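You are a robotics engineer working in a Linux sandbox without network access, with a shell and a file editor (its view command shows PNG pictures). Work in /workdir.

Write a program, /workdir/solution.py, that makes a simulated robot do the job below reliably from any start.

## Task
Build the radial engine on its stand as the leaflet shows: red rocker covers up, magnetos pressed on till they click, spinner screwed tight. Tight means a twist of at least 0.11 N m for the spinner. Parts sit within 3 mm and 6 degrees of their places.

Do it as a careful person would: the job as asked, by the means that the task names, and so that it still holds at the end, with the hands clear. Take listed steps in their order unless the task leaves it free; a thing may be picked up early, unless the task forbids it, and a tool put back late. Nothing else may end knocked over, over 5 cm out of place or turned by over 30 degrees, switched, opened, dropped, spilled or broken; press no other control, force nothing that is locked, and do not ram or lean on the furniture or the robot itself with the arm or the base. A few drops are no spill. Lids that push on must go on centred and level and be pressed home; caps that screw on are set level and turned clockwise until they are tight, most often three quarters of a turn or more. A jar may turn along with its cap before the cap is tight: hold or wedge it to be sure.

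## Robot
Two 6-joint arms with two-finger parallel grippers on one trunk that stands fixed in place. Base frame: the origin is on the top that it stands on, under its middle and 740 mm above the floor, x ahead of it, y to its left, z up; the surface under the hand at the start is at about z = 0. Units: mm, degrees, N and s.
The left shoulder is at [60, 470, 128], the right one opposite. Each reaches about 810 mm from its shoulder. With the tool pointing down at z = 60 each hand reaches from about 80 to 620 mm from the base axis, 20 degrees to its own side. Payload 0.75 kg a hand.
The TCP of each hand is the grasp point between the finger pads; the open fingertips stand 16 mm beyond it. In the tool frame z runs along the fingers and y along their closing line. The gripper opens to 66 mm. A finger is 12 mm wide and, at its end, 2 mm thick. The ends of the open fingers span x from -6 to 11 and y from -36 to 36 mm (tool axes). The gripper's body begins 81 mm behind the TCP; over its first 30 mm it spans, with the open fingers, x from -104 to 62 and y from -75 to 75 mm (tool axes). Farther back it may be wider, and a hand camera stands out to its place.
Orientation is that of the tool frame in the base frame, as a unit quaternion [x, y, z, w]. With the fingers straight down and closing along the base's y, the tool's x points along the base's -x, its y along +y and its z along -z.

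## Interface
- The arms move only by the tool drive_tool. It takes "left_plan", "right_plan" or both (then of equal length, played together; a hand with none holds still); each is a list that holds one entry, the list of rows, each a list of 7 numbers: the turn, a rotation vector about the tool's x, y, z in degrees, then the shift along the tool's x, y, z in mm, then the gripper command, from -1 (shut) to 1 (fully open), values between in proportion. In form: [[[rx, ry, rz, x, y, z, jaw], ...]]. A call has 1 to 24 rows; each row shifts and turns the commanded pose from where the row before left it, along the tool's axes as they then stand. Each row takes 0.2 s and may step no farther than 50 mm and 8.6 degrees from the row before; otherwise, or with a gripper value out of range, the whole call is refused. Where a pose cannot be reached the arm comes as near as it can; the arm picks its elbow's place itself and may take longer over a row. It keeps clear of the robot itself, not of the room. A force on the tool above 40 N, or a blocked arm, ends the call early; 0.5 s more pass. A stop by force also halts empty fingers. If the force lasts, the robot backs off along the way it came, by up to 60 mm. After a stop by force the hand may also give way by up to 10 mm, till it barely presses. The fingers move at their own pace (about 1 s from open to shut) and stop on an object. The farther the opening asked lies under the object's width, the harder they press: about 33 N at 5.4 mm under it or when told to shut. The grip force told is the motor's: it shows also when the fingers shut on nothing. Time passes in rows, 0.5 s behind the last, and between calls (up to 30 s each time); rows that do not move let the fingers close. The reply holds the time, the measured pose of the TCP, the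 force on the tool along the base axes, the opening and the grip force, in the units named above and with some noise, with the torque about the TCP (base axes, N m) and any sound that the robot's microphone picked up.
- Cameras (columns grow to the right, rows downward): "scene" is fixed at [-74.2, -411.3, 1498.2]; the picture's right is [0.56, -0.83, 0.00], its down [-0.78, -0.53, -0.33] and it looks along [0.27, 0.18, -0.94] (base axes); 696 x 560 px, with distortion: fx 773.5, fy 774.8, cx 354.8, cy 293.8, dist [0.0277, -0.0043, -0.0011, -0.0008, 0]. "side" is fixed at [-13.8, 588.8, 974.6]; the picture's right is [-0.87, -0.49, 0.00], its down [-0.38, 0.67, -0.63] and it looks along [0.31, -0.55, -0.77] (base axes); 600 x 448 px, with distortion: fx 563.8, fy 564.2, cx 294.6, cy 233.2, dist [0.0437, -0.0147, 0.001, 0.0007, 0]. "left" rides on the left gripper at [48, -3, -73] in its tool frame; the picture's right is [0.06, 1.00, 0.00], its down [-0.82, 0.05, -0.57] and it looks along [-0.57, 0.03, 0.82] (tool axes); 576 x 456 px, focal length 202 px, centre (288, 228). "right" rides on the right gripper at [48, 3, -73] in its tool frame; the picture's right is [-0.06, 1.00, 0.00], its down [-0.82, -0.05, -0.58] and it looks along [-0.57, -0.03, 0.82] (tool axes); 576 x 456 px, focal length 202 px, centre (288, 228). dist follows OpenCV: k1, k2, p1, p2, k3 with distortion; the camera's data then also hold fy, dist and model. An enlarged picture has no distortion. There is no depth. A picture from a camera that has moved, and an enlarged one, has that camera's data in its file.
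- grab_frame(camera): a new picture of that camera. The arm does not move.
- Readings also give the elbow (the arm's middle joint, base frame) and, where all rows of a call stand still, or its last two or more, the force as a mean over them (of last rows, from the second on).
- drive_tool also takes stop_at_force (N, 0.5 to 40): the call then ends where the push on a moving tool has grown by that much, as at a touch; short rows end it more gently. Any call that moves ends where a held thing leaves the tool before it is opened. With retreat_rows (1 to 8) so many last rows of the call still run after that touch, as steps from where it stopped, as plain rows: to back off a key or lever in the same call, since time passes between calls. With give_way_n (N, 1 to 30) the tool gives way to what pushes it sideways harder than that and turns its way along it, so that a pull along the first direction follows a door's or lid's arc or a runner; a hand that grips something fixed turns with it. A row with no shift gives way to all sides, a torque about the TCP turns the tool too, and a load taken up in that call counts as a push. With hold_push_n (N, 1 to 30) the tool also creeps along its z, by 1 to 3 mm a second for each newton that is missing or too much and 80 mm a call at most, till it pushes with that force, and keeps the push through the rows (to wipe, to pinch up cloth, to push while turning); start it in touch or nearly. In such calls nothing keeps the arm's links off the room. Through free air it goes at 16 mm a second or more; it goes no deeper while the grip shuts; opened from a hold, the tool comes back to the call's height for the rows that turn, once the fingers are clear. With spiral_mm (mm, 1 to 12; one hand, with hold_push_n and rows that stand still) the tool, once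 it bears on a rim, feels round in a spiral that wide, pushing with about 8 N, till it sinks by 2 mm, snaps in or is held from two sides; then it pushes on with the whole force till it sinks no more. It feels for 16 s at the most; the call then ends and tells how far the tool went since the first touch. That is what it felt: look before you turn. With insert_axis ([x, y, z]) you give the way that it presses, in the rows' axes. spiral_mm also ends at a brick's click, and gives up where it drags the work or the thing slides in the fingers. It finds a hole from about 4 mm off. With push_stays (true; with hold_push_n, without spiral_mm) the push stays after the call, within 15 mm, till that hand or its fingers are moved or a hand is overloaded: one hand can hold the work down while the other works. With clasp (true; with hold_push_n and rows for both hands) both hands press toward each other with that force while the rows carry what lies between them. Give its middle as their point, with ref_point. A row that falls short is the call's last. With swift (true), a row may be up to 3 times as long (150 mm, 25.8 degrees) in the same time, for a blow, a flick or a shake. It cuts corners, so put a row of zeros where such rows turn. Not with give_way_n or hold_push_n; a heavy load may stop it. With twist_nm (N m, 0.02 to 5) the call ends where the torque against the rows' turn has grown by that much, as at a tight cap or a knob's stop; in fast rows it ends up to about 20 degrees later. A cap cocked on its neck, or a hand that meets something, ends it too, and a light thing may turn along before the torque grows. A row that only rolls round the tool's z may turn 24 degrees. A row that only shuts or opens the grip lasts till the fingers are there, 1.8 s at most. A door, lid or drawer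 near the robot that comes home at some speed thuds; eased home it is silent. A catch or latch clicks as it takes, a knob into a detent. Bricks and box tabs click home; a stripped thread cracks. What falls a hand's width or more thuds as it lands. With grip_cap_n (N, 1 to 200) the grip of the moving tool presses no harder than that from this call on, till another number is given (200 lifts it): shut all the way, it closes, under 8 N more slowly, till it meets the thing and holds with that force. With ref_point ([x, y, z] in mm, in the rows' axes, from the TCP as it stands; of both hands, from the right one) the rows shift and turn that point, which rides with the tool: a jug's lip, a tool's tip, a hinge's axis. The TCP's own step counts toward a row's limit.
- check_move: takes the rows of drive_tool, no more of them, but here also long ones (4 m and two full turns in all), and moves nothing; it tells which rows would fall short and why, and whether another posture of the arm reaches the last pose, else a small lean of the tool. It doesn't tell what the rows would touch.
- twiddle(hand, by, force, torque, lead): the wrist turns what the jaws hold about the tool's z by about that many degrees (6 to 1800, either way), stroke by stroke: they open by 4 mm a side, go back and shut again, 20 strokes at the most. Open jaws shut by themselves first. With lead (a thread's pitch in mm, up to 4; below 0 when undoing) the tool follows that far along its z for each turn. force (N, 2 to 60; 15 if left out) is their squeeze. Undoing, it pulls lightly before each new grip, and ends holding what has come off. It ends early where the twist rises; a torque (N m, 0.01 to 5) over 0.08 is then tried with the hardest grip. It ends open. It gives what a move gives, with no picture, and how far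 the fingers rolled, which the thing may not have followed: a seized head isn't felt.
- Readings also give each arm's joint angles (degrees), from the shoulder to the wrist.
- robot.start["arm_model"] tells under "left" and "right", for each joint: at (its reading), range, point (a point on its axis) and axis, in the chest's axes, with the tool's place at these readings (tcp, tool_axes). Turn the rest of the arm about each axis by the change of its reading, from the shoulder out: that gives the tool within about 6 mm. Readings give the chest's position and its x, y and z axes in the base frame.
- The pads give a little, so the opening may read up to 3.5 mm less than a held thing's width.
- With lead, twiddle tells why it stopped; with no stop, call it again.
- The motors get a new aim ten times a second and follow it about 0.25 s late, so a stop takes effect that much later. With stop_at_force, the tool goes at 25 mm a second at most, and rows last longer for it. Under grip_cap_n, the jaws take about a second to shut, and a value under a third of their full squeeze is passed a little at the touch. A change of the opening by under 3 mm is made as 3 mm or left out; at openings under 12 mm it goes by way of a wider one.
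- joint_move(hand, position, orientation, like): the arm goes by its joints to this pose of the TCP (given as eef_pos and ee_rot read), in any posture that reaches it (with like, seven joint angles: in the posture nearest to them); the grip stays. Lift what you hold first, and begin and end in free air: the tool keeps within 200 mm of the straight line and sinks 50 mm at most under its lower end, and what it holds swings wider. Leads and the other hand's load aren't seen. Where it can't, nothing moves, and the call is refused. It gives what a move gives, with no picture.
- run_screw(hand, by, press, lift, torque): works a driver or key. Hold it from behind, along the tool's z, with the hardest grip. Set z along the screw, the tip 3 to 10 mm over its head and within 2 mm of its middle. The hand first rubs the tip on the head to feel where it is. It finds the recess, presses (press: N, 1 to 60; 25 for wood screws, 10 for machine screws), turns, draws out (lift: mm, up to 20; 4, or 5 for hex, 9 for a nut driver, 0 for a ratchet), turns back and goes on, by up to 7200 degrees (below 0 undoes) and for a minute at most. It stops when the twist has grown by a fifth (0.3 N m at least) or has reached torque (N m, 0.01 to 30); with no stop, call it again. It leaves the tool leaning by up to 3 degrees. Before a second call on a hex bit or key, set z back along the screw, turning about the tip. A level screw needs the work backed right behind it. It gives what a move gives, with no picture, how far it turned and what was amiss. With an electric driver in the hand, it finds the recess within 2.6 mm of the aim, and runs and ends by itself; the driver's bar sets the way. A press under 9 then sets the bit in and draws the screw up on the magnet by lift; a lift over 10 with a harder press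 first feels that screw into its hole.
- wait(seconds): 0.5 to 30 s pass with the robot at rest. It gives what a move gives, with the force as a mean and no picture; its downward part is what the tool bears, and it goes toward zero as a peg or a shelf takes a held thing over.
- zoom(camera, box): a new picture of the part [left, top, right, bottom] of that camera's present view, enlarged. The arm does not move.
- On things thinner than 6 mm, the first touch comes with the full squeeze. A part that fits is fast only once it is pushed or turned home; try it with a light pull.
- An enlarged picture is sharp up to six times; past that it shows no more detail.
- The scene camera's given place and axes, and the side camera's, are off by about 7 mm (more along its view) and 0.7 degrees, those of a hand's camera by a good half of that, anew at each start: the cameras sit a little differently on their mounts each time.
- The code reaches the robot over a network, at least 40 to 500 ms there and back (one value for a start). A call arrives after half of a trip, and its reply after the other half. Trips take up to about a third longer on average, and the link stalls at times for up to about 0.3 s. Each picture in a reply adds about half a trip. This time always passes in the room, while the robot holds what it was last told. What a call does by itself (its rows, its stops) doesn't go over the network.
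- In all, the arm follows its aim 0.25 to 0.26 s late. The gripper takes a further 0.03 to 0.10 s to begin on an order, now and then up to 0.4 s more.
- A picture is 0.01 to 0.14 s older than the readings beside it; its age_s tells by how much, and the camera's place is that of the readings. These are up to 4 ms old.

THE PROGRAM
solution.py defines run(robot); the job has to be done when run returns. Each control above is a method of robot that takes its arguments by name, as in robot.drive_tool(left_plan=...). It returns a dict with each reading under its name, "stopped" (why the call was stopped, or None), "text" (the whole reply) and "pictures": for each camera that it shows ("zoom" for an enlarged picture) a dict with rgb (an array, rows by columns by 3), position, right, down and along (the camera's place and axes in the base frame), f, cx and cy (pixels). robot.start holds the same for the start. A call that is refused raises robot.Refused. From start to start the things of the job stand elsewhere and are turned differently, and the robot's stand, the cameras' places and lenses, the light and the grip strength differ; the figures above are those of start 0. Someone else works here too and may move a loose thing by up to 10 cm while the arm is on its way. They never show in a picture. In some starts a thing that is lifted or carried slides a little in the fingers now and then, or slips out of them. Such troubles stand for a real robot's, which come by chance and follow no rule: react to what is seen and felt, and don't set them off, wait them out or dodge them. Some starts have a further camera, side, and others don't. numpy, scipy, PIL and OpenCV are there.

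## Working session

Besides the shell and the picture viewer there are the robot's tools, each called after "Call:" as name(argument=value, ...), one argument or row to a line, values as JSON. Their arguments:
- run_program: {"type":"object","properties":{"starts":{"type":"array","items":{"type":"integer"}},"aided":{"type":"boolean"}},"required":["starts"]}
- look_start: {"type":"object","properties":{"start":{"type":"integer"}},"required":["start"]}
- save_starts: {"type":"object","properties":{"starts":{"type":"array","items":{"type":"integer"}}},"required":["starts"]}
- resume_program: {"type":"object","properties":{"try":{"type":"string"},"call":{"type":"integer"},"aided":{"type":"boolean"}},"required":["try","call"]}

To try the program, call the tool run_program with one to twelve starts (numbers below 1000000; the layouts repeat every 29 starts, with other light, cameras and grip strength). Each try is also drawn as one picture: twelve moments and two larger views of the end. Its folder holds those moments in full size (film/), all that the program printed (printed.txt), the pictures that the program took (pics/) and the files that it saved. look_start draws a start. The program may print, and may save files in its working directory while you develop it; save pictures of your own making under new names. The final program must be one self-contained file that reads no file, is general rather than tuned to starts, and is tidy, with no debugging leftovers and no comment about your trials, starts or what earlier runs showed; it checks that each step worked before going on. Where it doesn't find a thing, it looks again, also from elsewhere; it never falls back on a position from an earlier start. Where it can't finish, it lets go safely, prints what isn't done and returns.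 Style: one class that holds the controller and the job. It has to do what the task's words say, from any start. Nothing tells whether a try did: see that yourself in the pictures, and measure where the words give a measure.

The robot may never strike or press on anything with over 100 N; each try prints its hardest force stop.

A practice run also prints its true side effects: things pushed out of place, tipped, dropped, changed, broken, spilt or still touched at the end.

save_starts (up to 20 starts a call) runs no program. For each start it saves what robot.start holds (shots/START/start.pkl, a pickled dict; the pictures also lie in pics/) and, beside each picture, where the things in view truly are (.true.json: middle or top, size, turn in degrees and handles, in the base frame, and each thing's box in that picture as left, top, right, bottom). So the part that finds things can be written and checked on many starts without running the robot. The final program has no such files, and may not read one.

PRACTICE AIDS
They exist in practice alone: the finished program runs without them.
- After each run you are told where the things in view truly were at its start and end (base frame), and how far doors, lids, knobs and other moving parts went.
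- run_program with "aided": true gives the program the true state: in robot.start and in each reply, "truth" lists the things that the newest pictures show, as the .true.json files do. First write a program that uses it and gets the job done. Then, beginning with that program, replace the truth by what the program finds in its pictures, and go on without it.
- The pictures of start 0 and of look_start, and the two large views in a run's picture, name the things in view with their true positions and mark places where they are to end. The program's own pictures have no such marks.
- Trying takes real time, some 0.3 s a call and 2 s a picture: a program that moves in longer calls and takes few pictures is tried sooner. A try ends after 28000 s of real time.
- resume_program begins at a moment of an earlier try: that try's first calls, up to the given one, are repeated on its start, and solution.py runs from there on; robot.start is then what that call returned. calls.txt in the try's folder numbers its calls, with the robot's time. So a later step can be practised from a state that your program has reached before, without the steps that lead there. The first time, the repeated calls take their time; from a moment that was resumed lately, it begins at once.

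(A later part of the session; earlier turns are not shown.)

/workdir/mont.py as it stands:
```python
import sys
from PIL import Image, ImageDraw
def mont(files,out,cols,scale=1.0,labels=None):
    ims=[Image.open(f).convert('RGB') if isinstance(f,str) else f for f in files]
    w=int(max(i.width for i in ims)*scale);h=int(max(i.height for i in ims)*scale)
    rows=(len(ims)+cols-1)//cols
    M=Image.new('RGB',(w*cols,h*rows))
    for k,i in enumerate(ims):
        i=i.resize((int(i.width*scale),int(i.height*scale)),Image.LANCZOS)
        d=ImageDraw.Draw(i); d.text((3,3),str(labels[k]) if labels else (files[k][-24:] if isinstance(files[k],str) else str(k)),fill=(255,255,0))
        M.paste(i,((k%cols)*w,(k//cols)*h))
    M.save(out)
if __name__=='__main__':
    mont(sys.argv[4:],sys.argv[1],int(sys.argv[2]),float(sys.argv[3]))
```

```bash
cd /workdir; cat src/b_shapes.py; cat src/d_kinds.py
```

```text
# ---------------------------------------------------------------- shapes
# A shape is a list of convex solids, each (corners, tone). Solids of different tone show an edge
# where they meet. PLAIN solids hide what lies behind them, but their own edges are not used.

PLAIN, BORE = -1, 9
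SEVENTH = 360 / 7
NOTCHES = [90 + k * SEVENTH for k in range(7)]
DOWELS = [-90 - SEVENTH, -90 + SEVENTH]
PINS = [90, 210, 330]
DOWEL_RADIUS, PIN_RADIUS = 39.0, 17.8
SHAFT_TOP, DOWEL_TOP, WALL_TOP, MAT_TOP = 150.0, 93.0, 70.0, 8.0


def lathe(profile, x=0.0, sides=32):
    angles = np.arange(sides) * 2 * np.pi / sides
    return np.array([[x + r * np.cos(a), r * np.sin(a), z] for r, z in profile for a in angles])


def block(xs, ys, zs):
    return np.array([[x, y, z] for x in xs for y in ys for z in zs], float)


def spun(corners, degrees):
    return moved(turn("z", degrees), corners)


def bore(radius, top, x=0.0):
    return lathe([(radius, top - 0.5), (radius, top + 0.02)], x)


def toothed(root, tip, teeth, height):
    tooth = np.vstack([block([root - 0.2], [-1.05, 1.05], [0, height]), block([tip], [-0.42, 0.42], [0, height])])
    return [(lathe([(root, 0), (root, height)]), 0)] + [(spun(tooth, k * 360 / teeth), 0) for k in range(teeth)]


def stand_solids():
    half = np.tan(np.pi / 7)
    solids = [(lathe([(62, 0), (62, 12.2), (58, 16.2)], sides=64), 0), (lathe([(24, 16.2), (24, 40.6)]), PLAIN),
              (np.vstack([spun(block([38], [38 * half], [40.6, 46]), a) for a in NOTCHES]), 1),
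              (lathe([(4.97, 46), (4.97, 136)]), 2), (lathe([(4.9, 136), (4.9, 148)]), PLAIN),
              (lathe([(4.1, 148), (4.1, SHAFT_TOP)]), 3)]
    for a in NOTCHES:
        sill = [[x, side * x * half, z] for x in (33, 38) for side in (-1, 1) for z in (46, 54)]
        solids.append((spun(sill, a), 1))
        for side in (-1, 1):
            cheek = [[x, side * y, z] for x in (33, 38)
                     for y, z in ((8.25, 54), (x * half, 54), (x * half, WALL_TOP), (9.75, WALL_TOP), (8.25, 68.3))]
            solids.append((spun(cheek, a), 1))
    for a in DOWELS:
        solids.append((spun(lathe([(2.55, WALL_TOP), (2.55, 90.6), (1.2, DOWEL_TOP)], DOWEL_RADIUS, 16), a), 3))
    for a in (45, 135, 225, 315):
        solids.append((spun(block([22, 77.8], [-4.6, 4.6], [25.6, 34.2]), a), 0))
        for back, face, brow in ((54, 58.3, 56.3), (77.8, 73.6, 75.6)):
            lug = [[x, y, z] for y in (-4.6, 4.6)
                   for x, z in ((back, 34.2), (face, 34.2), (face, 41.1), (brow, 43.9), (back, 43.9))]
            solids.append((spun(lug, a), 0))
    return solids


def ring_solids():
    section = lathe([(7, 0)], 66, 16)[:, [0, 2, 1]] + [0, 0, 7]
    return [(np.vstack([spun(section, a), spun(section, a + 7.5)]), 0) for a in np.arange(0, 360, 7.5)]


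def drum_solids():
    return [(lathe([(22, 0.5), (22, 7), (20, 9)], sides=48), 0), (lathe([(11, 9), (11, 22), (10, 23)]), 0),
            (bore(5.35, 23), BORE)]


def cylinder_solids():
    """Its x runs from the foot to the head along the barrel, and is the radius on the engine less 58 mm."""
    def barrel(profile):
        return lathe(profile, sides=24)[:, [2, 0, 1]]

    solids = [(block([29.8, 32.7], [-10.9, 10.9], [-7.6, 7.6]), 0), (block([32.7, 38.4], [-8, 8], [-7.5, 7.5]), 0),
              (block([38.4, 41.4], [-11.7, 11.7], [-11.5, 11.5]), 0), (barrel([(13.5, 41.4), (13.5, 65.6)]), PLAIN),
              (barrel([(14, 65.6), (14, 78), (7, 84.4)]), PLAIN)]
    rocker = np.vstack([block([72.6, 88.8], [5, 10.1], [7.6, 14.5]), block([74.6, 86.8], [3, 12.1], [7.6, 14.5]),
                        block([74.6, 86.8], [5, 10.1], [5.6, 16.5])])
    rod = np.vstack([barrel([(1.3, 41.4)]) + [0, 4.3, 13.3], barrel([(1.3, 73)]) + [0, 7.6, 14.5]])
    for side in (-1, 1):
        solids += [(rocker * [1, side, 1], 1), (rod * [1, side, 1], PLAIN)]
    return [(corners + [-58, 0, 14], tone) for corners, tone in solids]


def cover_solids():
    plate = np.vstack([spun(block([37.3], [37.3 * np.tan(np.pi / 7)], [3.7, 7.6]), a) for a in NOTCHES])
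    ear = np.vstack([lathe([(9.1, 7.6), (9.1, 11.4)], DOWEL_RADIUS, 12), block([22], [-9.1, 9.1], [7.6, 11.4])])
    solids = [(plate, 0), (lathe([(29, 7.6), (29, 18)], sides=48), 0), (bore(5.3, 18), BORE)]
    for a in PINS:
        solids.append((spun(lathe([(2.55, 18), (2.55, 28.2), (1.2, 30.3)], PIN_RADIUS, 16), a), 1))
    for a in DOWELS:
        solids += [(spun(ear, a), 0), (spun(bore(2.75, 11.4, DOWEL_RADIUS), a), BORE)]
    return solids + [(spun(lathe([(1.77, 7.6), (1.77, 9.4)], 34, 6), a), 1) for a in NOTCHES]


def magneto_solids():
    return [(lathe([(8, 0), (8, 17)]), 0), (lathe([(7, 17), (7, 20.5)]), PLAIN),
            (lathe([(8, 20.5), (8, 31), (5, 34)]), 0)]


def planet_solids():
    return toothed(7.0, 8.05, 16, 12) + [(bore(2.7, 12), BORE)]


def sun_solids():
    return toothed(8.4, 9.45, 18, 12) + [(lathe([(8.1, 12), (8.1, 22)]), 0), (bore(5.33, 22), BORE)]


def nose_solids():
    return [(lathe([(29, 0), (29, 12), (26.6, 18.6), (16, 32.3)], sides=48), 0), (bore(5.33, 32.3), BORE)]


def propeller_solids():
    blade = np.vstack([block([14], [-5, 5], [3, 13]), block([55], [-12, 12], [2, 14]), block([110], [-3, 3], [6, 10])])
    return [(lathe([(15, 0), (15, 15), (14, 16)]), 0), (bore(5.35, 16), BORE), (blade, PLAIN), (spun(blade, 180), PLAIN)]


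def spinner_solids():
    return [(lathe([(15, 0), (15, 12.7), (14.25, 16.9), (12.55, 22.2), (9.8, 27), (5.65, 31.2), (3.3, 33.7)]), 0)]


def finger_solids(side):
    """One finger in the tool's axes, with its tip's inner face at y = 0."""
    def bar(outline):
        return np.array([[x, side * y, z] for x, z in outline for y in ((16 - z) * 0.103, 2.3 + (16 - z) * 0.398)])

    base = np.vstack([bar([(-18.9, -32), (18.5, -32)]), block([-20, 30], [5 * side, 30 * side], [-44, -58])])
    return [(bar([(-1.05, 16), (8.8, 16), (12.5, -2.3), (-7.85, -2.3)]), 0),
            (bar([(2.7, -2.3), (12.5, -2.3), (18.5, -32), (8.5, -32)]), 0),
            (bar([(2.7, -2.3), (-7.85, -2.3), (-18.9, -32), (-10.6, -32)]), 0), (base, PLAIN)]


def make_shape(solids, pitch=0.5):
    """The faces of each solid, and points along its edges with the normals of the two faces that meet there."""
    faces, edges = [], []
    for index, (corners, tone) in enumerate(solids):
        hull = ConvexHull(corners)
        faces.append(hull.equations[np.unique(hull.equations.round(4), axis=0, return_index=True)[1]])
        for face, (corner, neighbours) in enumerate(zip(hull.simplices, hull.neighbors)):
            for k, other in enumerate(neighbours):
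                first, second = hull.equations[face, :3], hull.equations[other, :3]
                if tone != PLAIN and other > face and first @ second < 0.99995:
                    edges.append(np.r_[corners[corner[k - 1]], corners[corner[k - 2]], first, second, index])
    edges = np.array(edges)
    lengths = np.linalg.norm(edges[:, 3:6] - edges[:, :3], axis=1)
    counts = np.maximum(1, np.round(lengths / pitch)).astype(int)
    share = np.concatenate([(np.arange(n) + 0.5) / n for n in counts])[:, None]
    edges, lengths = np.repeat(edges, counts, axis=0), np.repeat(lengths, counts)[:, None]
    centres = np.array([(corners.min(0) + corners.max(0)) / 2 for corners, _ in solids])
    points = edges[:, :3] * (1 - share) + edges[:, 3:6] * share
    return Record(solids=solids, faces=faces, centres=centres, corners=np.vstack([corners for corners, _ in solids]),
                  radii=np.array([np.linalg.norm(s[0] - c, axis=1).max() for s, c in zip(solids, centres)]),
                  points=points, ways=(edges[:, 3:6] - edges[:, :3]) / lengths, first=edges[:, 6:9],
                  second=edges[:, 9:12], owner=edges[:, 12].astype(int), middle=(points.min(0) + points.max(0)) / 2,
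                  sharp=(edges[:, 6:9] * edges[:, 9:12]).sum(1) < np.cos(np.radians(28)))


class Stuck(Exception):
    pass


class Bump(Stuck):
    pass


KINDS = {k: Record(solids=f, size_doubt=d, least_score=0.2) for k, f, d in (
    ("stand", stand_solids, 0.001), ("ring", ring_solids, 0.002), ("drum", drum_solids, 0.003), ("cylinder", cylinder_solids, 0.003),
    ("cover", cover_solids, 0.002), ("magneto", magneto_solids, 0.004), ("planet", planet_solids, 0.004), ("sun", sun_solids, 0.004),
    ("nose", nose_solids, 0.003), ("propeller", propeller_solids, 0.004), ("spinner", spinner_solids, 0.005))}
```

```bash
cd /workdir; cat src/c_vision.py
```

```text
# ---------------------------------------------------------------- fitting a shape to a picture
# "bodies" is a list of (shape, pose in the camera's axes).

def project(picture, points):
    return points[..., :2] / points[..., 2:] * picture["f"] + [picture["cx"] - 0.5, picture["cy"] - 0.5]


def rays_through(picture, pixels):
    rays = np.c_[(pixels - [picture["cx"] - 0.5, picture["cy"] - 0.5]) / picture["f"], np.ones(len(pixels))]
    return rays / np.linalg.norm(rays, axis=1)[:, None]


def cast(bodies, rays):
    """What each ray meets first: its distance, the normal and tone there, and the indices of body and solid."""
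    hit = Record(far=np.full(len(rays), 1e6), normal=np.zeros((len(rays), 3)), label=np.full((len(rays), 3), -9))
    for body, (shape, pose) in enumerate(bodies):
        eye, local = inverse(pose)[:3, 3], rays @ pose[:3, :3]
        towards = shape.centres - eye
        reach = towards @ local.T
        near = ((towards ** 2).sum(1) - shape.radii ** 2)[:, None] < reach * np.abs(reach)
        near[(towards ** 2).sum(1) < shape.radii ** 2] = True
        for solid in np.nonzero(near.any(1))[0]:
            which, faces = np.nonzero(near[solid])[0], shape.faces[solid]
            slope = local[which] @ faces[:, :3].T + 1e-12
            crossing = -(faces[:, :3] @ eye + faces[:, 3]) / slope
            entries = np.where(slope < 0, crossing, -1e9)
            entry, leave = entries.max(1), np.where(slope > 0, crossing, 1e9).min(1)
            met = (entry < leave) & (entry > 0) & (entry < hit.far[which])
            hit.far[which[met]] = entry[met]
            hit.normal[which[met]] = faces[entries[met].argmax(1), :3] @ pose[:3, :3].T
            hit.label[which[met]] = shape.solids[solid][1], body, solid
    return hit


def projected_edges(picture, shape, pose, which):
    """Pixels and unit normals of some edge points, and how far a unit step along each edge goes in the picture."""
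    points = moved(pose, shape.points[which])
    pixels = project(picture, points)
    along = (project(picture, points + 0.01 * shape.ways[which] @ pose[:3, :3].T) - pixels) * 100
    size = np.linalg.norm(along, axis=1) + 1e-9
    return pixels, along[:, ::-1] * [-1, 1] / size[:, None], size * points[:, 2] / picture["f"]


def visible_edges(picture, bodies, pitch=4):
    """Indices of the first body's edge points that should show as edges, about one in each pitch of pixels."""
    shape, pose = bodies[0]
    view = inverse(pose)[:3, 3] - shape.points
    first, second = (view * shape.first).sum(1) > 0, (view * shape.second).sum(1) > 0
    which = np.nonzero(((first != second) | (shape.sharp & first)) & (moved(pose, shape.points)[:, 2] > 20))[0]
    pixels, normals, size = projected_edges(picture, shape, pose, which)
    inside = (pixels > 4).all(1) & (pixels < np.array(picture["rgb"].shape[1::-1]) - 5).all(1) & (size > 0.2)
    which, pixels, normals = which[inside], pixels[inside], normals[inside]
    hit = cast(bodies, rays_through(picture, np.vstack([pixels + 1.2 * normals, pixels - 1.2 * normals])))
    far, normal, label = (a.reshape(2, len(which), *a.shape[1:]) for a in (hit.far, hit.normal, hit.label))
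    distance = np.linalg.norm(view[which], axis=1)
    slack = 0.5 + 7 * distance / picture["f"]
    differ = (label[0, :, 0] != label[1, :, 0]) | ((normal[0] * normal[1]).sum(1) < 0.9) | (np.ptp(far, axis=0) > 3 * slack)
    own = (label[..., 1] == 0) & (label[..., 2] == shape.owner[which])
    shows = differ & own.any(0) & (own | (far > distance - slack)).all(0)
    cells = np.c_[pixels // pitch, np.round(np.arctan2(normals[:, 1], normals[:, 0]) % np.pi / 0.8)]
    return which[shows][np.unique(cells[shows], axis=0, return_index=True)[1]]


def edge_maps(picture):
    """The smoothed logarithm of a picture, its grain, and at half size a map of edges for each of 8 directions."""
    if "edges" not in picture:
        image = cv2.GaussianBlur(np.log(picture["rgb"].astype(np.float32) + 25), (0, 0), 1.0)
        small = cv2.resize(image, None, fx=0.5, fy=0.5, interpolation=cv2.INTER_AREA)
        gx, gy = cv2.Sobel(small, cv2.CV_32F, 1, 0) / 16, cv2.Sobel(small, cv2.CV_32F, 0, 1) / 16
        grain = max(0.006, 3 * float(np.median(np.sqrt((gx * gx + gy * gy).sum(2)))))
        power = np.array([np.linalg.norm(gx * np.cos(a) + gy * np.sin(a), axis=2) for a in np.arange(8) * np.pi / 8])
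        crosswise = np.roll(power, 4, axis=0)
        directed = ((power - crosswise) / (power + crosswise + 2 * grain)).astype(np.float32)
        picture["edges"] = Record(image=image, grain=grain, directed=directed)
    return picture["edges"]


def edge_candidates(picture, pixels, normals, reach):
    """Offsets and weights of the four strongest edges along each normal."""
    maps, steps = edge_maps(picture), np.arange(-reach - 2, reach + 3)
    lines, profile = pixels[:, None] + steps[None, :, None] * normals[:, None], 0
    for aside in range(-2, 3):
        at = (lines + aside * (normals[:, ::-1] * [1, -1])[:, None]).astype(np.float32)
        profile = profile + cv2.remap(maps.image, at[..., 0], at[..., 1], cv2.INTER_LINEAR, borderMode=cv2.BORDER_REPLICATE)
    slope = np.linalg.norm(profile[:, 2:] - profile[:, :-2], axis=2) / 10
    peaks = np.where((slope[:, 1:-1] >= slope[:, :-2]) & (slope[:, 1:-1] > slope[:, 2:]), slope[:, 1:-1], 0)
    best, rows = np.argsort(-peaks, axis=1)[:, :4], np.arange(len(pixels))[:, None]
    before, top, after = slope[rows, best], slope[rows, best + 1], slope[rows, best + 2]
    offsets = best - reach + np.clip((before - after) / (2 * (before - 2 * top + after) - 1e-9), -0.5, 0.5)
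    strength = peaks[rows, best]
    return offsets, strength ** 2 / (strength ** 2 + (1.5 * maps.grain) ** 2) * np.sqrt(np.minimum(strength, 0.1) / 0.03)


def pixel_gains(picture, shape, pose, which, directions):
    """How far edge points move along these directions of the picture for each component of the body's twist."""
    points = moved(pose, shape.points[which])
    gains = np.c_[directions, -(directions * points[:, :2]).sum(1) / points[:, 2]] * picture["f"] / points[:, 2:]
    gains = gains @ pose[:3, :3]
    return np.c_[gains, np.cross(shape.points[which], gains)]


def direction_bins(normals):
    return np.round(np.arctan2(normals[:, 1], normals[:, 0]) * 8 / np.pi).astype(int) % 8


def match_score(picture, shape, pose, which):
    pixels, normals, _ = projected_edges(picture, shape, pose, which)
    directed = edge_maps(picture).directed
    x, y = np.round((pixels - 0.5) / 2).astype(int).clip(0, np.array(directed.shape[:0:-1]) - 1).T
    return float(directed[direction_bins(normals), y, x].mean())


def coarse_guesses(picture, shape, pose, which, prior, count=3):
    """Twists worth refining: poses drawn from the prior, each slid over the picture to where it matches best."""
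    rng = np.random.default_rng(0)
    which = rng.permutation(which)[:160]
    gains = np.vstack([pixel_gains(picture, shape, pose, which, np.tile(way, (len(which), 1))) for way in np.eye(2)])
    centre_gain = gains.reshape(2, -1, 6).mean(1)
    centre_spread = centre_gain @ prior @ centre_gain.T + np.eye(2)
    reach = int(np.clip(1.6 * np.sqrt(centre_spread.diagonal().max()), 3, 90))
    pad = 2 * reach + 2
    directed = np.pad([cv2.GaussianBlur(m, (0, 0), 1.0) for m in edge_maps(picture).directed], ((0, 0), (pad, pad), (pad, pad)))
    slides = 2.0 * np.stack(np.meshgrid(*[np.arange(-reach, reach + 1)] * 2), -1)
    slide_cost = 0.004 * ((slides @ np.linalg.inv(centre_spread)) * slides).sum(2)
    recentre = prior @ centre_gain.T @ np.linalg.inv(centre_spread)
    root, weight = np.linalg.cholesky(prior), np.linalg.inv(prior)
    found, around = [], np.zeros(6)
    for scale, draws in ((0.0, 1), (1.2, 70), (0.6, 35), (0.3, 25)):
        for _ in range(draws):
            step = scale * root @ rng.standard_normal(6)
            guess = around + step - recentre @ centre_gain @ step
            pixels, normals, _ = projected_edges(picture, shape, pose @ twist(guess), which)
            corner = np.round((pixels - centre_gain @ guess - 0.5) / 2).astype(int) + pad - reach
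            corner = corner.clip(0, np.array(directed.shape[:0:-1]) - 2 * reach - 1)
            total = sum(directed[k, y:y + 2 * reach + 1, x:x + 2 * reach + 1] for k, (x, y) in zip(direction_bins(normals), corner))
            total = total / len(which) - slide_cost
            best = np.unravel_index(total.argmax(), total.shape)
            guess = guess + recentre @ (slides[best] - centre_gain @ guess)
            found.append((total[best] + slide_cost[best] - 0.004 * guess @ weight @ guess, guess))
        found.sort(key=lambda entry: -entry[0])
        around = found[0][1]
    guesses = []
    for _, guess in found:
        if len(guesses) < count and all(np.std(gains @ (guess - other)) > 3 or np.abs(centre_gain @ (guess - other)).max() > 6
                                        for other in guesses):
            guesses.append(guess)
    return guesses


def refine(picture, shape, pose, which, prior, guess, widths):
    """Draws the edges onto the picture's. Returns the twist, and what the picture alone would add to it, how surely."""
    weight = np.linalg.inv(prior)
    for width in widths:
        now = pose @ twist(guess)
        pixels, normals, _ = projected_edges(picture, shape, now, which)
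        offsets, strengths = edge_candidates(picture, pixels, normals, int(2.5 * width + 3))
        gains, step = pixel_gains(picture, shape, now, which, normals), np.zeros(6)
        for _ in range(5):
            votes = strengths * np.exp(-0.5 * ((offsets - (gains @ step)[:, None]) / width) ** 2)
            total = votes.sum(1)
            trust = total / (total + 0.15) / width ** 2 / max(3, len(which) / 150)
            information = gains.T @ (gains * trust[:, None])
            pull = gains.T @ (trust * (votes * offsets).sum(1) / (total + 1e-12))
            step = np.linalg.solve(information + weight, pull - weight @ guess)
        guess = untwist(twist(guess) @ twist(step))
    doubt = np.linalg.inv(information + 1e-4 * weight)
    return Record(twist=guess, rest=doubt @ (pull - information @ step), doubt=doubt)


def fit_shape(picture, bodies, prior):
    """Fits the first body, whose twist has the covariance prior. None if too little of it is in view."""
    (shape, pose), best = bodies[0], None
    which = visible_edges(picture, bodies)
    if len(which) < 25:
        return None
    for guess in coarse_guesses(picture, shape, pose, which, prior):
        fit = refine(picture, shape, pose, which, prior, guess, (4, 3, 2))
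        fit.merit = match_score(picture, shape, pose @ twist(fit.twist), which) - 0.004 * fit.twist @ np.linalg.solve(prior, fit.twist)
        if best is None or fit.merit > best.merit:
            best = fit
    which = visible_edges(picture, [(shape, pose @ twist(best.twist))] + bodies[1:])
    if len(which) < 25:
        return None
    fit = refine(picture, shape, pose, which, prior, best.twist, (2, 1.5, 1, 1))
    fit.score, fit.count = match_score(picture, shape, pose @ twist(fit.twist), which), len(which)
    return fit
```

```bash
cd /workdir; cat src/e_core.py
```

```text
# ---------------------------------------------------------------- the robot and the job

JOINTS = [0, 1, 3, 4, 5, 6]
FRICTION = np.array([0.15, 0.45, 0.45, 0.12, 0.25, 0.15])
DOWN = turn("y", 180)
OFFSETS, SAG, MOUNT, WANDER = (slice(k, k + 6) for k in (0, 6, 12, 18))
WANDER_SPREAD = spread(0.35, 0.35, 0.1, 0.1)


class EngineBuilder:
    def __init__(self, robot):
        self.robot, self.reply = robot, robot.start
        self.state, self.doubt = np.zeros(0), np.zeros((0, 0))
        self.shapes = {kind: make_shape(entry.solids()) for kind, entry in KINDS.items()}
        self.finger_shapes = [make_shape(finger_solids(side)) for side in (-1, 1)]
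        self.open_hand = make_shape([(corners + [0, 33 * side, 0], tone)
                                     for side in (-1, 1) for corners, tone in finger_solids(side)])
        self.right, self.left = self.make_arm("right"), self.make_arm("left")
        self.parts = []
        self.stand = None

    # ------------------------------------------------------------ kinematics

    def make_arm(self, name):
        model, chest = self.reply["arm_model"][name], np.array(self.reply["chest position"])
        side = 1 if name == "right" else -1
        across, along = np.array([-0.0603 * side, 0.9982, 0]), np.array([-0.5735, -0.0347 * side, 0.8184])
        axes = np.array(model["axis"])[JOINTS]
        arm = Record(name=name, side=side, zero=np.array(model["at"])[JOINTS], limits=np.array(model["range"])[JOINTS],
                     axes=axes / np.linalg.norm(axes, axis=1)[:, None], pivots=np.array(model["point"])[JOINTS] + chest,
                     tool=frame(squared_up(model["tool_axes"]), model["tcp"] + chest),
                     mount=frame(squared_up([across, np.cross(along, across), along]), (47.8, 2.9 * side, -72.3)),
                     windup={1: FRICTION.copy(), -1: -FRICTION}, opening=66.0, held=None)
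        arm.slots = self.new_slots(np.diag(np.r_[[0.7, 1.2, 1.5, 2, 2, 2], [0, 0.8, 0.8, 1, 1, 0], 2.5, 2.5, 4,
                                                 np.radians([0.35] * 3), np.sqrt(WANDER_SPREAD.diagonal())]) ** 2)
        self.read_joints(arm)
        arm.aim, arm.aim_joints, arm.last_look = self.forward(arm, arm.joints)[0], arm.joints, arm.joints
        return arm

    def forward(self, arm, joints):
        """The tool's pose as it would read at these joint angles, and its Jacobian for each degree."""
        pose, axes, pivots = np.eye(4), np.empty((6, 3)), np.empty((6, 3))
        for k in range(6):
            axes[k], pivots[k] = pose[:3, :3] @ arm.axes[k], moved(pose, arm.pivots[k])
            rotation = cv2.Rodrigues(arm.axes[k] * np.radians(joints[k] - arm.zero[k]))[0]
            pose = pose @ frame(rotation, arm.pivots[k] - rotation @ arm.pivots[k])
        pose = pose @ arm.tool
        return pose, np.radians(np.c_[np.cross(axes, pose[:3, 3] - pivots), axes].T)

    def solve(self, arm, goal, joints, pose_at=None):
        """The joint angles near these that bring the tool to goal, or None."""
        for _ in range(25):
            pose, jacobian = self.forward(arm, joints)
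            if pose_at:
                pose = pose_at(arm, joints)
            miss = np.r_[goal[:3, 3] - pose[:3, 3], Rotation.from_matrix(goal[:3, :3] @ pose[:3, :3].T).as_rotvec()]
            step = np.linalg.lstsq(jacobian, miss, rcond=None)[0]
            joints = joints + step * min(1, 20 / (np.abs(step).max() + 1e-9))
            if np.abs(step).max() < 0.003:
                return joints
        return None

    def read_joints(self, arm):
        pose = frame(Rotation.from_quat(self.reply[arm.name + "_ee_rot"]).as_matrix(), self.reply[arm.name + "_eef_pos"])
        told = np.array(self.reply[arm.name + "_joint angles"])[JOINTS]
        solved = self.solve(arm, pose, told)
        arm.joints = told if solved is None else solved

    def posture(self, arm, goal):
        """Joint angles, elbow up, that truly bring the tool to goal; None if there are none within the limits."""
        wrist = moved(goal, [0, 0, -200]) - arm.pivots[1]
        if np.linalg.norm(wrist) > 597:
            return None
        waist = np.degrees(np.arctan2(wrist[1], wrist[0]))
        seed = np.array([waist, 15, 85, 0, 80, wrapped(waist - heading(goal) + 180)])
        joints = self.solve(arm, goal, seed, self.tool_pose)
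        if joints is None:
            return None
        joints[5] = wrapped(joints[5])
        return joints if ((joints > arm.limits[:, 0] + 2) & (joints < arm.limits[:, 1] - 2)).all() else None

    # ------------------------------------------------------------ the filter

    def new_slots(self, covariance):
        slots = len(self.state) + np.arange(len(covariance))
        self.state = np.r_[self.state, np.zeros(len(covariance))]
        self.doubt = np.pad(self.doubt, (0, len(covariance)))
        self.doubt[np.ix_(slots, slots)] = covariance
        return slots

    def tool_pose(self, arm, joints=None, state=None):
        """Where the tool truly is: the joints have offsets, sag under their load and wander a little."""
        joints = arm.joints if joints is None else joints
        errors = (self.state if state is None else state)[arm.slots]
        load = np.degrees(self.forward(arm, joints)[1][2]) / 500
        return self.forward(arm, joints + errors[OFFSETS] + errors[SAG] * load)[0] @ twist(errors[WANDER])

    def camera_pose(self, arm, state=None):
        state = self.state if state is None else state
        return self.tool_pose(arm, state=state) @ arm.mount @ twist(state[arm.slots][MOUNT])

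    def own_pose(self, part, state=None):
        """A part's pose in the axes of what bears it: the room, a tool or the stand."""
        return part.anchor @ twist((self.state if state is None else state)[part.slots])

    def pose(self, part, state=None):
        own = self.own_pose(part, state)
        if part.bearer is None:
            return own
        return (self.pose(part.bearer, state) if part.bearer is self.stand else self.tool_pose(part.bearer, state=state)) @ own

    def new_part(self, kind, pose, covariance):
        part = Record(kind=kind, traits=KINDS[kind], shape=self.shapes[kind], slots=self.new_slots(covariance), bearer=None, anchor=pose)
        self.parts.append(part)
        return part

    def put(self, part, bearer, pose, covariance):
        """Forgets what was known of a part's place, and starts anew from this."""
        part.bearer, part.anchor = bearer, pose
        self.state[part.slots] = self.doubt[part.slots] = self.doubt[:, part.slots] = 0
        self.doubt[np.ix_(part.slots, part.slots)] = covariance

    def loosen(self, part, covariance):
        self.doubt[np.ix_(part.slots, part.slots)] += covariance

    def let_wander(self, arm):
        kept = np.exp(-np.abs(arm.joints - arm.last_look).sum() / 25)
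        slots, arm.last_look = arm.slots[WANDER], arm.joints
        self.state[slots] *= kept
        self.doubt[slots] *= kept
        self.doubt[:, slots] *= kept
        self.doubt[np.ix_(slots, slots)] += (1 - kept ** 2) * WANDER_SPREAD

    def sensitivity(self, seen_at, slots, state):
        """How the twist of the pose seen_at(state) changes with these slots of the state."""
        back, gains = inverse(seen_at(state)), np.zeros((6, len(state)))
        for slot in slots:
            nudged = state.copy()
            nudged[slot] += 1e-4
            gains[:, slot] = untwist(back @ seen_at(nudged)) * 1e4
        return gains

    def absorb(self, seen_at, slots, seen, rest, noise):
        """The iterated Kalman update for one fitted pose."""
        state = self.state
        for _ in range(3):
            gains = self.sensitivity(seen_at, slots, state)
            surprise = rest - untwist(inverse(seen) @ seen_at(state)) + gains @ (state - self.state)
            gain = self.doubt @ gains.T @ np.linalg.inv(gains @ self.doubt @ gains.T + noise)
            state = self.state + gain @ surprise
        doubt = self.doubt - gain @ gains @ self.doubt
        self.state, self.doubt = state, (doubt + doubt.T) / 2

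    # ------------------------------------------------------------ looking with a hand's camera

    def zoom_on(self, arm, points):
        """An enlarged picture of the hand's camera that holds these points of the room."""
        whole = self.robot.start["pictures"][arm.name]
        size = np.array(whole["rgb"].shape[1::-1])
        local = moved(inverse(self.camera_pose(arm)), points)
        pixels = project(whole, local[local[:, 2] > 20]).clip(0, size)
        low, high = pixels.min(0), pixels.max(0)
        half = size / 2 * np.clip(((high - low) / size).max(), 1 / 6, 1)
        centre = np.clip((low + high) / 2, half, size - half)
        box = [int(round(v)) for v in np.r_[centre - half, centre + half]]
        return dict(self.robot.zoom(camera=arm.name, box=box)["pictures"]["zoom"])

    def bodies(self, arm, first):
        view = inverse(self.camera_pose(arm))
        tool, half = view @ self.tool_pose(arm), self.reply[arm.name + "_grip_width"] / 2
        fingers = [(shape, tool @ shift(y=side * half)) for shape, side in zip(self.finger_shapes, (-1, 1))]
        return [(part.shape, view @ self.pose(part)) for part in [first] + [p for p in self.parts if p is not first]] + fingers

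    def measure(self, arm, part, picture):
        """Fits a part to a picture and, if it matches, takes that into the filter."""
        def seen_at(state):
            return inverse(self.camera_pose(arm, state)) @ self.pose(part, state)

        slots = np.r_[arm.slots, part.slots, self.stand.slots if part.bearer is self.stand else []].astype(int)
        expected = seen_at(self.state)
        ray = (inverse(expected)[:3, 3] - part.shape.middle) * part.traits.size_doubt
        floor = spread(0.08, 0.08, 0.06, 0.06)
        floor[:3, :3] += np.outer(ray, ray)
        gains = self.sensitivity(seen_at, slots, self.state)
        fit = fit_shape(picture, self.bodies(arm, part), gains @ self.doubt @ gains.T + floor)
        if fit is None or fit.score < part.traits.least_score:
            return False
        self.absorb(seen_at, slots, expected @ twist(fit.twist), fit.rest, fit.doubt + floor)
        return True

    def look(self, arm, parts, margin=4.0):
        """Measures these parts in one picture. Tells for each whether it was there."""
        self.let_wander(arm)
        points = np.vstack([moved(self.pose(part), part.shape.points[::8]) for part in parts])
        picture = self.zoom_on(arm, np.vstack([points + margin * way for way in block([-1, 1], [-1, 1], [0])]))
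        return [self.measure(arm, part, picture) for part in parts]

    def calibrate_camera(self, arm):
        """Finds how the camera sits on the hand, from the open fingers."""
        def seen_at(state):
            return inverse(arm.mount @ twist(state[arm.slots][MOUNT]))

        tips = moved(self.tool_pose(arm), block([-20, 30], [-55, 55], [-10, 25]))
        picture, slots = self.zoom_on(arm, tips), arm.slots[MOUNT]
        gains = self.sensitivity(seen_at, slots, self.state)
        fit = fit_shape(picture, [(self.open_hand, seen_at(self.state))], gains @ self.doubt @ gains.T)
        if fit and fit.score > 0.3:
            self.absorb(seen_at, slots, seen_at(self.state) @ twist(fit.twist), fit.rest, fit.doubt + spread(0.3, 0.3, 0.2, 0.2))

    # ------------------------------------------------------------ moving

    def take_reply(self, reply):
        self.reply = reply
        for arm in (self.right, self.left):
            self.read_joints(arm)
        return not reply["stopped"]

    def drive(self, arm, poses, **options):
        """Plays these commanded poses, one a row. False if the call was stopped."""
        rows = []
        for pose in poses:
            step = untwist(inverse(arm.aim) @ pose)
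            rows.append([float(v) for v in np.r_[np.degrees(step[3:]), step[:3], arm.opening / 33 - 1]])
            arm.aim = pose
        for first in range(0, len(rows), 24):
            if not self.take_reply(self.robot.drive_tool(**{arm.name + "_plan": [rows[first:first + 24]]}, **options)):
                self.reset_aim(arm)
                return False
        return True

    def reset_aim(self, arm):
        arm.aim, arm.aim_joints = self.forward(arm, arm.joints)[0], arm.joints

    def rows_to(self, arm, start, end, pace):
        """Commanded poses from one set of joint angles to another: straight for the TCP, turning as the joints do."""
        first, last = self.forward(arm, start)[0], self.forward(arm, end)[0]
        way = last[:3, 3] - first[:3, 3]
        samples = [self.forward(arm, start + (end - start) * share)[0] for share in np.linspace(0, 1, 9)]
        steps = np.degrees([untwist(inverse(a) @ b)[3:] for a, b in zip(samples, samples[1:])])
        count = int(np.ceil(max(np.linalg.norm(way) / pace, np.linalg.norm(steps, axis=1).max() * 8 / 7.5, 1)))
        return [frame(self.forward(arm, start + (end - start) * share)[0][:3, :3], first[:3, 3] + way * share)
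                for share in np.arange(1, count + 1) / count]

    def move(self, arm, goals, pace=30.0, **options):
        """Moves the tool through these true poses, leading each joint by what its friction holds back."""
        poses, joints, aimed = [], arm.joints, arm.aim_joints
        for goal in goals:
            near = np.abs(untwist(inverse(self.tool_pose(arm, joints)) @ goal) / [60, 60, 60, 0.2, 0.2, 0.2]).max() < 1
            target = self.solve(arm, goal, joints, self.tool_pose) if near else self.posture(arm, goal)
            if target is None:
                raise Stuck("a pose is out of reach")
            ways = np.sign(target - joints) * (np.abs(target - joints) > 0.035)
            middle = (arm.windup[1] + arm.windup[-1]) / 2
            lead = np.where(ways > 0, arm.windup[1], np.where(ways < 0, arm.windup[-1], middle))
            poses += self.rows_to(arm, aimed, target + lead, pace)
            joints, aimed = target, target + lead
        arm.aim_joints = aimed
        return self.drive(arm, poses, **options), ways, joints

    def go(self, arm, *goals, pace=30.0):
        """A move through free air."""
        done, ways, target = self.move(arm, goals, pace)
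        if not done:
            raise Bump(self.reply["stopped"])
        short = np.clip(target - arm.joints, -0.6, 0.6) * (ways != 0)
        for way in (1, -1):
            arm.windup[way] = arm.windup[way] + short * np.where(ways == way, 0.6, 0.35)

    def miss(self, arm, goal, point=(0, 0, 0)):
        """How far a point that rides with the tool is from where goal would have it: across, in height, and the turn."""
        pose = self.tool_pose(arm)
        offset = moved(pose, point) - moved(goal, point)
        return np.hypot(*offset[:2]), offset[2], np.degrees(np.linalg.norm(untwist(inverse(goal) @ pose)[3:]))

    def settle(self, arm, goal, within, point=(0, 0, 0), tries=8):
        """Nudges the tool till the point is within so many mm of its place."""
        for _ in range(tries):
            across, height, angle = self.miss(arm, goal, point)
            if across < within and abs(height) < max(1.0, within) and angle < max(0.5, within):
                return True
            self.go(arm, goal, pace=10)
        return False

    def set_jaws(self, arm, opening):
        arm.opening = float(np.clip(opening, 0, 66))
        self.drive(arm, [arm.aim])
```

```bash
cd /workdir; cat harness.py; cat solution.py; cat sf.py; cat ba.py
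```

```text
"""Development wrapper: logs every fit, draws overlays."""
import sys,pickle,time,json,os
sys.path.insert(0,'/workdir')
import numpy as np,cv2
import engine as E
from engine import *
np.set_printoptions(precision=2,suppress=True,linewidth=220)
def d6(x): return np.r_[x[:3],np.degrees(x[3:])]
def overlay(pic,bodies,gain=1.6):
    im=np.clip(255*(pic['rgb']/255.)**(1/gain),0,255).astype(np.uint8).copy()
    w=visible_edges(pic,bodies,3);u=projected_edges(pic,*bodies[0],w)[0]
    for x,y in np.round(u).astype(int): im[y,x]=(0,255,0)
    return im
NAMES={'engine stand':'stand','exhaust ring':'ring','cam drum':'drum','engine cylinder':'cylinder','front crankcase':'cover','planet gear':'planet','sun gear':'sun','nose case':'nose'}
def truth_parts(things):
    out=[]
    for t in things:
        k=NAMES.get(t['name'])
        if not k: continue
        T=shift(t['centre'][0],t['centre'][1],t['foot_top_z'][0])@turn('z',t['yaw'])
        if k=='cover': T=T@shift(y=2)
        if k=='cylinder': T=T@shift(x=-1)
        out.append((k,T))
        if k=='ring': out+=[('magneto',T@shift(128,0)),('magneto',T@shift(128,-48)),('spinner',T@shift(73,130))]
        if k=='nose': out.append(('propeller',T@shift(-72,-100)@turn('z',90)))
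    return out
class Logged(EngineBuilder):
    def __init__(s,robot):
        s.n=0;s.t0=time.time();os.makedirs('fits',exist_ok=True);s.ctx=None
        real=E.fit_shape
        def spy(pic,bodies,prior):
            t=time.process_time();fit=real(pic,bodies,prior);arm,part=s.ctx or (None,None);kind=part.kind if part else 'hand'
            where='' if part is None or part.bearer is None else 'fitted' if part.bearer is s.stand else 'held'
            names={id(v):k for k,v in s.shapes.items()};names.update({id(s.finger_shapes[0]):'f0',id(s.finger_shapes[1]):'f1',id(s.open_hand):'hand'})
            ok,jpg=cv2.imencode('.png',pic['rgb'])
            rec=dict(pic={k:v for k,v in pic.items() if k in('f','cx','cy')},png=jpg,bodies=[(names[id(a)],b) for a,b in bodies],prior=prior,fit=fit and vars(fit),kind=kind,where=where,
                     arm=arm and arm.name,joints=arm and arm.joints,camera=arm and s.camera_pose(arm),index=part and [p is part for p in s.parts].index(True),t=s.reply['t'])
            pickle.dump(rec,open(f'fits/{s.n:03d}.pkl','wb'))
            if fit: print(f'  [{s.n}] t={s.reply["t"]} {kind} {where} score {fit.score:.2f} n{fit.count} tw',d6(fit.twist),'sd',d6(np.sqrt(prior.diagonal())).round(1),f'{time.process_time()-t:.1f}s')
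            else: print(f'  [{s.n}] {kind} {where} not in view')
            s.n+=1;return fit
        E.fit_shape=spy
        super().__init__(robot)
    def measure(s,arm,part,pic):
        s.ctx=arm,part;r=super().measure(arm,part,pic);s.ctx=None;return r
    def from_truth(s):
        for k,T in truth_parts(s.robot.start['truth']):
            p=s.new_part(k,T,spread(4,.3,.2,3 if k in('stand','cylinder','cover','propeller') else 7 if k in('planet','sun') else .01))
            if k=='stand': s.stand=p
    def of(s,k): return [p for p in s.parts if p.kind==k]
_shapes={}
def load(path):
    if not _shapes:
        _shapes.update({k:make_shape(v.solids()) for k,v in KINDS.items()});_shapes.update(f0=make_shape(finger_solids(-1)),f1=make_shape(finger_solids(1)),hand=make_shape([(c+[0,33*s,0],t) for s in(-1,1) for c,t in finger_solids(s)]))
    r=pickle.load(open(path,'rb'));r['pic']['rgb']=cv2.imdecode(r['png'],1);r['B']=[(_shapes[k],T) for k,T in r['bodies']];return r
import sys; sys.path.insert(0,'/workdir')
from harness import *
def run(robot):
    b=Logged(robot);b.from_truth();R=b.right;L=b.left
    b.calibrate_camera(R);b.calibrate_camera(L)
    b.go(L,shift(300,380,260)@DOWN)
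    def views(arm,p,vs,top):
        b.go(arm,shift(z=max(0,215-b.tool_pose(arm)[2,3]))@b.tool_pose(arm));first=True
        for yaw,tilt,h in vs:
            g=shift(*b.pose(p)[:2,3],top+h)@turn('z',yaw)@turn('y',-tilt)@DOWN
            if b.posture(arm,g) is None: print('unreachable',yaw,tilt);continue
            if first: b.go(arm,shift(z=215-g[2,3])@g) if b.posture(arm,shift(z=215-g[2,3])@g) is not None else None
            b.go(arm,g);b.go(arm,g);b.look(arm,[p],12 if first else 5);first=False
        print(b.state[arm.slots][:12],d6(b.state[arm.slots][MOUNT]),d6(untwist(b.pose(p))))
    views(R,b.stand,((0,0,40),(70,0,30),(-50,15,25),(150,-15,30),(30,30,25),(30,-25,40)),150)
    for k in ('cover','drum','sun','spinner','planet','magneto'):
        p=b.of(k)[0];p.traits.least_score=0.1
        views(R,p,((90,0,40),(90,-25,35),(40,0,25),(140,10,25),(0,25,25),(-30,10,25)),8+p.shape.corners[:,2].max())
    views(R,b.of('cylinder')[0],((104,0,30),(104,15,25),(-76,-15,30),(-76,0,25),(20,0,25),(180,0,25),(20,25,25),(60,0,25),(140,0,25)),39)
    b.go(R,shift(250,-200,230)@DOWN,shift(280,-450,260)@DOWN)
    for k in ('nose','propeller'):
        p=b.of(k)[0];p.traits.least_score=0.1
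        views(L,p,((0,0,40),(-90,0,30),(-90,30,25),(-50,-25,40),(-150,10,25),(50,10,25)),40)
    pickle.dump(dict(state=b.state,poses=[b.pose(p) for p in b.parts],kinds=[p.kind for p in b.parts]),open('end.pkl','wb'))
    print(time.time()-b.t0)
"""python3 sf.py RUN "[idx]" cols scale : overlays of logged fits"""
import sys,glob
from harness import *
from PIL import Image
from mont import mont
run=sorted(glob.glob(f'/workdir/runs/{sys.argv[1]}*'))[0];idx=list(eval(sys.argv[2]));ims=[];lab=[]
for i in idx:
    r=load(f'{run}/fits/{i:03d}.pkl');B=r['B']
    if r['fit']: B[0]=(B[0][0],B[0][1]@twist(r['fit']['twist']))
    ims.append(Image.fromarray(overlay(r['pic'],B)));lab.append(f"{i} {r['kind']} {r['where']} {r['fit'] and round(r['fit']['score'],2)}")
mont(ims,'/workdir/v/a.png',int(sys.argv[3]),float(sys.argv[4]) if len(sys.argv)>4 else 1,lab)
from harness import *
import glob,types
G=lambda p:types.SimpleNamespace(**p)
def gear(g,n):
    tooth=np.vstack([block([g.r0-.2],[-g.w0,g.w0],[0,g.h]),block([g.r1],[-g.w1,g.w1],[0,g.h])])
    return [(lathe([(g.r0,0),(g.r0,g.h)]),0)]+[(spun(tooth,k*360/n),0) for k in range(n)]
def drum(g): return [(lathe([(g.r0,g.z0),(g.r0,g.h0),(g.r1,g.h1)],sides=48),0),(lathe([(g.r2,g.h1),(g.r2,g.h2),(g.r3,g.top)]),0),(bore(g.rh,g.top),BORE)]
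def sun(g): return gear(g,18)+[(lathe([(g.r2,g.h),(g.r2,g.top)]),0),(bore(g.rh,g.top),BORE)]
def planet(g): return gear(g,16)+[(bore(g.rh,g.h),BORE)]
def nose(g): return [(lathe([(g.r0,g.z0),(g.r0,g.h1),(g.r2,g.h2),(g.r3,g.top)],sides=48),0),(bore(g.rh,g.top),BORE)]
def magneto(g): return [(lathe([(g.r0,g.z0),(g.r0,g.h0)]),0),(lathe([(7,g.h0),(7,g.h1)]),PLAIN),(lathe([(g.r0,g.h1),(g.r0,g.h2),(g.r2,g.top)]),0)]
def spinner(g): return [(lathe([(g.r0,g.z0),(g.r0,12.7),(g.r1,17),(g.r2,22),(g.r3,27),(g.r4,31),(g.r5,g.top-.6),(.2,g.top)]),0)]
def propeller(g):
    blade=np.vstack([block([14],[-5,5],[3,13]),block([55],[-12,12],[2,14]),block([110],[-3,3],[6,10])])
    return [(lathe([(g.r0,g.z0),(g.r0,g.h0),(g.r1,g.top)]),0),(bore(g.rh,g.top),BORE),(blade,PLAIN),(spun(blade,180),PLAIN)]
def cover(g):
    t=np.tan(np.pi/7);plate=np.vstack([spun(np.array([[g.ao,g.ao*t,g.zb],[g.ao,g.ao*t,g.hp0],[g.ao2,g.ao2*t,g.hp]]),a) for a in NOTCHES])
    ear=np.vstack([lathe([(g.re,g.ze),(g.re,g.he)],g.pd,12),block([22],[-g.re,g.re],[g.ze,g.he])])
    S=[(plate,0),(lathe([(g.rb,g.hp),(g.rb,g.hb0),(g.rb2,g.hb)],sides=48),0),(bore(g.rh,g.hb),BORE)]
    for a in PINS: S.append((spun(lathe([(g.rp,g.hb),(g.rp,g.zp),(1.2,g.top)],g.pp,16),a),1))
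    for a in DOWELS: S+=[(spun(ear,a),0),(spun(bore(g.rhe,g.he,g.pd),a),BORE)]
    return S+[(spun(lathe([(1.77,g.hp),(1.77,g.hbo)],g.pb,6),a),1) for a in NOTCHES]
def cylinder(g):
    barrel=lambda p:lathe(p,sides=24)[:,[2,0,1]];c=g.c;k=g.kc
    fl=np.vstack([block([g.x2,g.x3],[c-g.w2,g.w2-c],[c-g.u2,g.u2-c]),block([g.x2+c,g.x3-c],[-g.w2,g.w2],[c-g.u2,g.u2-c]),block([g.x2+c,g.x3-c],[c-g.w2,g.w2-c],[-g.u2,g.u2])])
    S=[(block([g.x0,g.x1],[-g.w0,g.w0],[-g.d0,g.u0]),0),(block([g.x1,g.x2],[-g.wn,g.wn],[-g.un,g.un]),0),(fl,0),(barrel([(13.5,g.x3),(13.5,65.6)]),PLAIN),(barrel([(14,65.6),(14,78),(7,84.4)]),PLAIN)]
    r=np.vstack([block([g.kx0,g.kx1],[g.ky0+k,g.ky1-k],[g.kz0+k,g.kz1-k]),block([g.kx0+k,g.kx1-k],[g.ky0,g.ky1],[g.kz0+k,g.kz1-k]),block([g.kx0+k,g.kx1-k],[g.ky0+k,g.ky1-k],[g.kz0,g.kz1])])
    rod=np.vstack([barrel([(1.3,41.4)])+[0,4.3,13.3],barrel([(1.3,73)])+[0,7.6,14.5]])
    for s in(-1,1): S+=[(r*[1,s,1],1),(rod*[1,s,1],PLAIN)]
    return [(v+[-58,0,g.za],t) for v,t in S]
P=dict(drum=dict(r0=22,z0=.5,h0=7,r1=20,h1=9,r2=11,h2=22,r3=10,top=23,rh=5.35),sun=dict(r0=8.4,r1=9.45,w0=1.05,w1=.42,h=12,r2=8.1,top=22,rh=5.33),planet=dict(r0=7,r1=8.05,w0=1.05,w1=.42,h=12,rh=2.7),
 nose=dict(r0=29,z0=0,h1=12,r2=26.6,h2=18.6,r3=16,top=32.3,rh=5.33),magneto=dict(r0=8,z0=0,h0=17,h1=20.5,h2=31,r2=5,top=34),spinner=dict(r0=15,z0=0,r1=14.25,r2=12.6,r3=9.8,r4=5.9,r5=2.5,top=34),
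 propeller=dict(r0=15,z0=.5,h0=15,r1=14,top=16,rh=5.35),cover=dict(ao=38,ao2=37.2,hp0=6.8,hb0=17.2,rb2=28.2,zb=2.5,hp=7.6,re=9.1,ze=7.6,he=11.4,rb=29,hb=18,rh=5.3,rp=2.55,zp=28.2,top=30.3,pp=17.8,rhe=2.75,pd=39,hbo=9.4,pb=34),
 cylinder=dict(x0=29.8,x1=32.7,w0=10.9,u0=7.6,d0=7.6,wn=8,un=7.5,x2=38.4,x3=41.4,w2=12,u2=12,c=.8,kx0=72.6,kx1=88.8,ky0=3,ky1=12.1,kz0=5.6,kz1=16.5,kc=2,za=14))
FIX={'x2','za'}
run=sys.argv[1];st=pickle.load(open('shots/24/start.pkl','rb'));b=EngineBuilder(types.SimpleNamespace(start=st));end=pickle.load(open(run+'/end.pkl','rb'))
for k,T in zip(end['kinds'],end['poses']):
    p=b.new_part(k,shift(T[0,3],T[1,3],0 if k=='stand' else 8)@turn('z',heading(T)),spread(5,.05,.05 if k!='cylinder' else .5,5 if k in('stand','cylinder','cover','planet','sun') else 1e-3))
    if k=='stand': b.stand=p
b.state[:48]=end['state'][:48]
V=[]
for f in sorted(glob.glob(run+'/fits/*.pkl')):
    r=load(f)
    if r['kind']=='hand': continue
    r['T']=r['B'][0][1]@twist(r['fit']['twist']);r['w']=np.zeros(6);V.append(r)
names=[(k,n) for k in P for n in P[k] if n not in FIX];P0={k:dict(v) for k,v in P.items()};ns=len(b.state);N=ns+len(names)
for arm in (b.right,b.left):
    b.state[arm.slots[WANDER]]=0;b.doubt[arm.slots[WANDER],arm.slots[WANDER]]=1e-10
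    m=arm.slots[MOUNT][:3];b.doubt[m,m]=.5**2
x0=np.zeros(ns)
for arm in (b.right,b.left): x0[arm.slots[MOUNT][:3]]=b.state[arm.slots[MOUNT][:3]]
W0=np.linalg.inv(b.doubt+1e-12*np.eye(ns))
for width in (3,2,2,1.5,1.5,1,1,1):
    SH={};DP={}
    for k in P:
        f=globals()[k];S=f(G(P[k]));SH[k]=make_shape(S);base=SH[k];DP[k]=[]
        # derivative of each edge point: interpolate from its solid's corners
        from scipy.spatial import cKDTree
        ends=[]
        for si,(c,t) in enumerate(S):
            ix=np.nonzero(base.owner==si)[0]
            if not len(ix): continue
            d=c[None]-base.points[ix][:,None];al=(d*base.ways[ix][:,None]).sum(2);off=np.linalg.norm(d-al[...,None]*base.ways[ix][:,None],axis=2)<1e-5
            hi=np.where(off&(al>0),al,1e9);lo=np.where(off&(al<=0),-al,1e9);ends.append((si,ix,lo.argmin(1),hi.argmin(1),lo.min(1)/(lo.min(1)+hi.min(1))))
        for kk,n in names:
            if kk!=k: continue
            S2=f(G({**P[k],n:P[k][n]+1e-3}));D=np.zeros_like(base.points)
            for si,ix,i,j,t in ends: dv=(S2[si][0]-S[si][0])*1e3;D[ix]=dv[i]*(1-t[:,None])+dv[j]*t[:,None]
            DP[k].append(D)
    SH['stand']=b.shapes['stand'];DP['stand']=[]
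    H=np.zeros((N,N));g=np.zeros(N);H[:ns,:ns]=W0;g[:ns]=-W0@(b.state-x0)
    for i,(k,n) in enumerate(names): H[ns+i,ns+i]=1/1.**2;g[ns+i]=(P0[k][n]-P[k][n])
    keep=[]
    for r in V:
        k=r['kind'];sh=SH[k];pic=r['pic'];w=visible_edges(pic,[(sh,r['T'])]+r['B'][1:]);u,n,_=projected_edges(pic,sh,r['T'],w);d,s=edge_candidates(pic,u,n,int(2.5*width+3))
        J=pixel_gains(pic,sh,r['T'],w,n);A=np.c_[J,np.array([(J[:,:3]*D[w]).sum(1) for D in DP[k]]).T.reshape(len(w),-1)]
        v=s*np.exp(-.5*(d/width)**2);tot=v.sum(1);tr=tot/(tot+.15)/width**2/2;z=(v*d).sum(1)/(tot+1e-12);r['rms']=np.sqrt((tr*z*z).sum()/tr.sum())
        arm=b.right if r['arm']=='right' else b.left;arm.joints=r['joints'];part=b.parts[r['index']]
        seen=lambda x:inverse(b.camera_pose(arm,x))@b.pose(part,x);Gs=b.sensitivity(seen,np.r_[arm.slots,part.slots],b.state);Gw=Gs[:,arm.slots[WANDER]];Wk=np.linalg.inv(Gw@spread(.3,.3,.1,.1)@Gw.T)
        e=untwist(inverse(seen(b.state))@r['T']);r['e']=np.linalg.solve(Gw,e)
        M=np.zeros((len(w),6+N));M[:,:6]=A[:,:6];M[:,[6+ns+i for i,(kk,_) in enumerate(names) if kk==k]]=A[:,6:]
        K=np.zeros((6,6+N));K[:,:6]=np.eye(6);K[:,6:6+ns]=-Gs
        Hv=M.T@(M*tr[:,None])+K.T@Wk@K;gv=M.T@(tr*z)-K.T@Wk@e;I=np.linalg.inv(Hv[:6,:6])
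        H+=Hv[6:,6:]-Hv[6:,:6]@I@Hv[:6,6:];g+=gv[6:]-Hv[6:,:6]@I@gv[:6];keep.append((I,Hv[:6,6:],gv[:6]))
    dx=np.linalg.solve(H,g);b.state=b.state+dx[:ns]
    for i,(k,n) in enumerate(names): P[k][n]+=dx[ns+i]
    for r,(I,B,gv) in zip(V,keep): r['T']=r['T']@twist(I@(gv-B@dx))
sd=np.sqrt(np.linalg.inv(H).diagonal())[ns:]
for k in P: print(k,' '.join(f'{n}={P[k][n]:.2f}({sd[i]:.2f})' for i,(kk,n) in enumerate(names) if kk==k),'| rms',np.mean([r['rms'] for r in V if r['kind']==k]).round(2))
e=np.array([d6(r['e']) for r in V]);print('wander sd',e.std(0));print(b.state[:18],b.state[24:42]);print(d6(b.state[b.parts[6].slots]))
for k in SH: print(k,np.sqrt((np.array([d6(r['e']) for r in V if r['kind']==k])**2).mean(0)))
from PIL import Image
from mont import mont
mont([Image.fromarray(overlay(r['pic'],[(SH[r['kind']],r['T'])]+r['B'][1:])) for r in [V[i-2] for i in (12,18,24,30,42,50,55,48)]],'v/a.png',4,.85)
```

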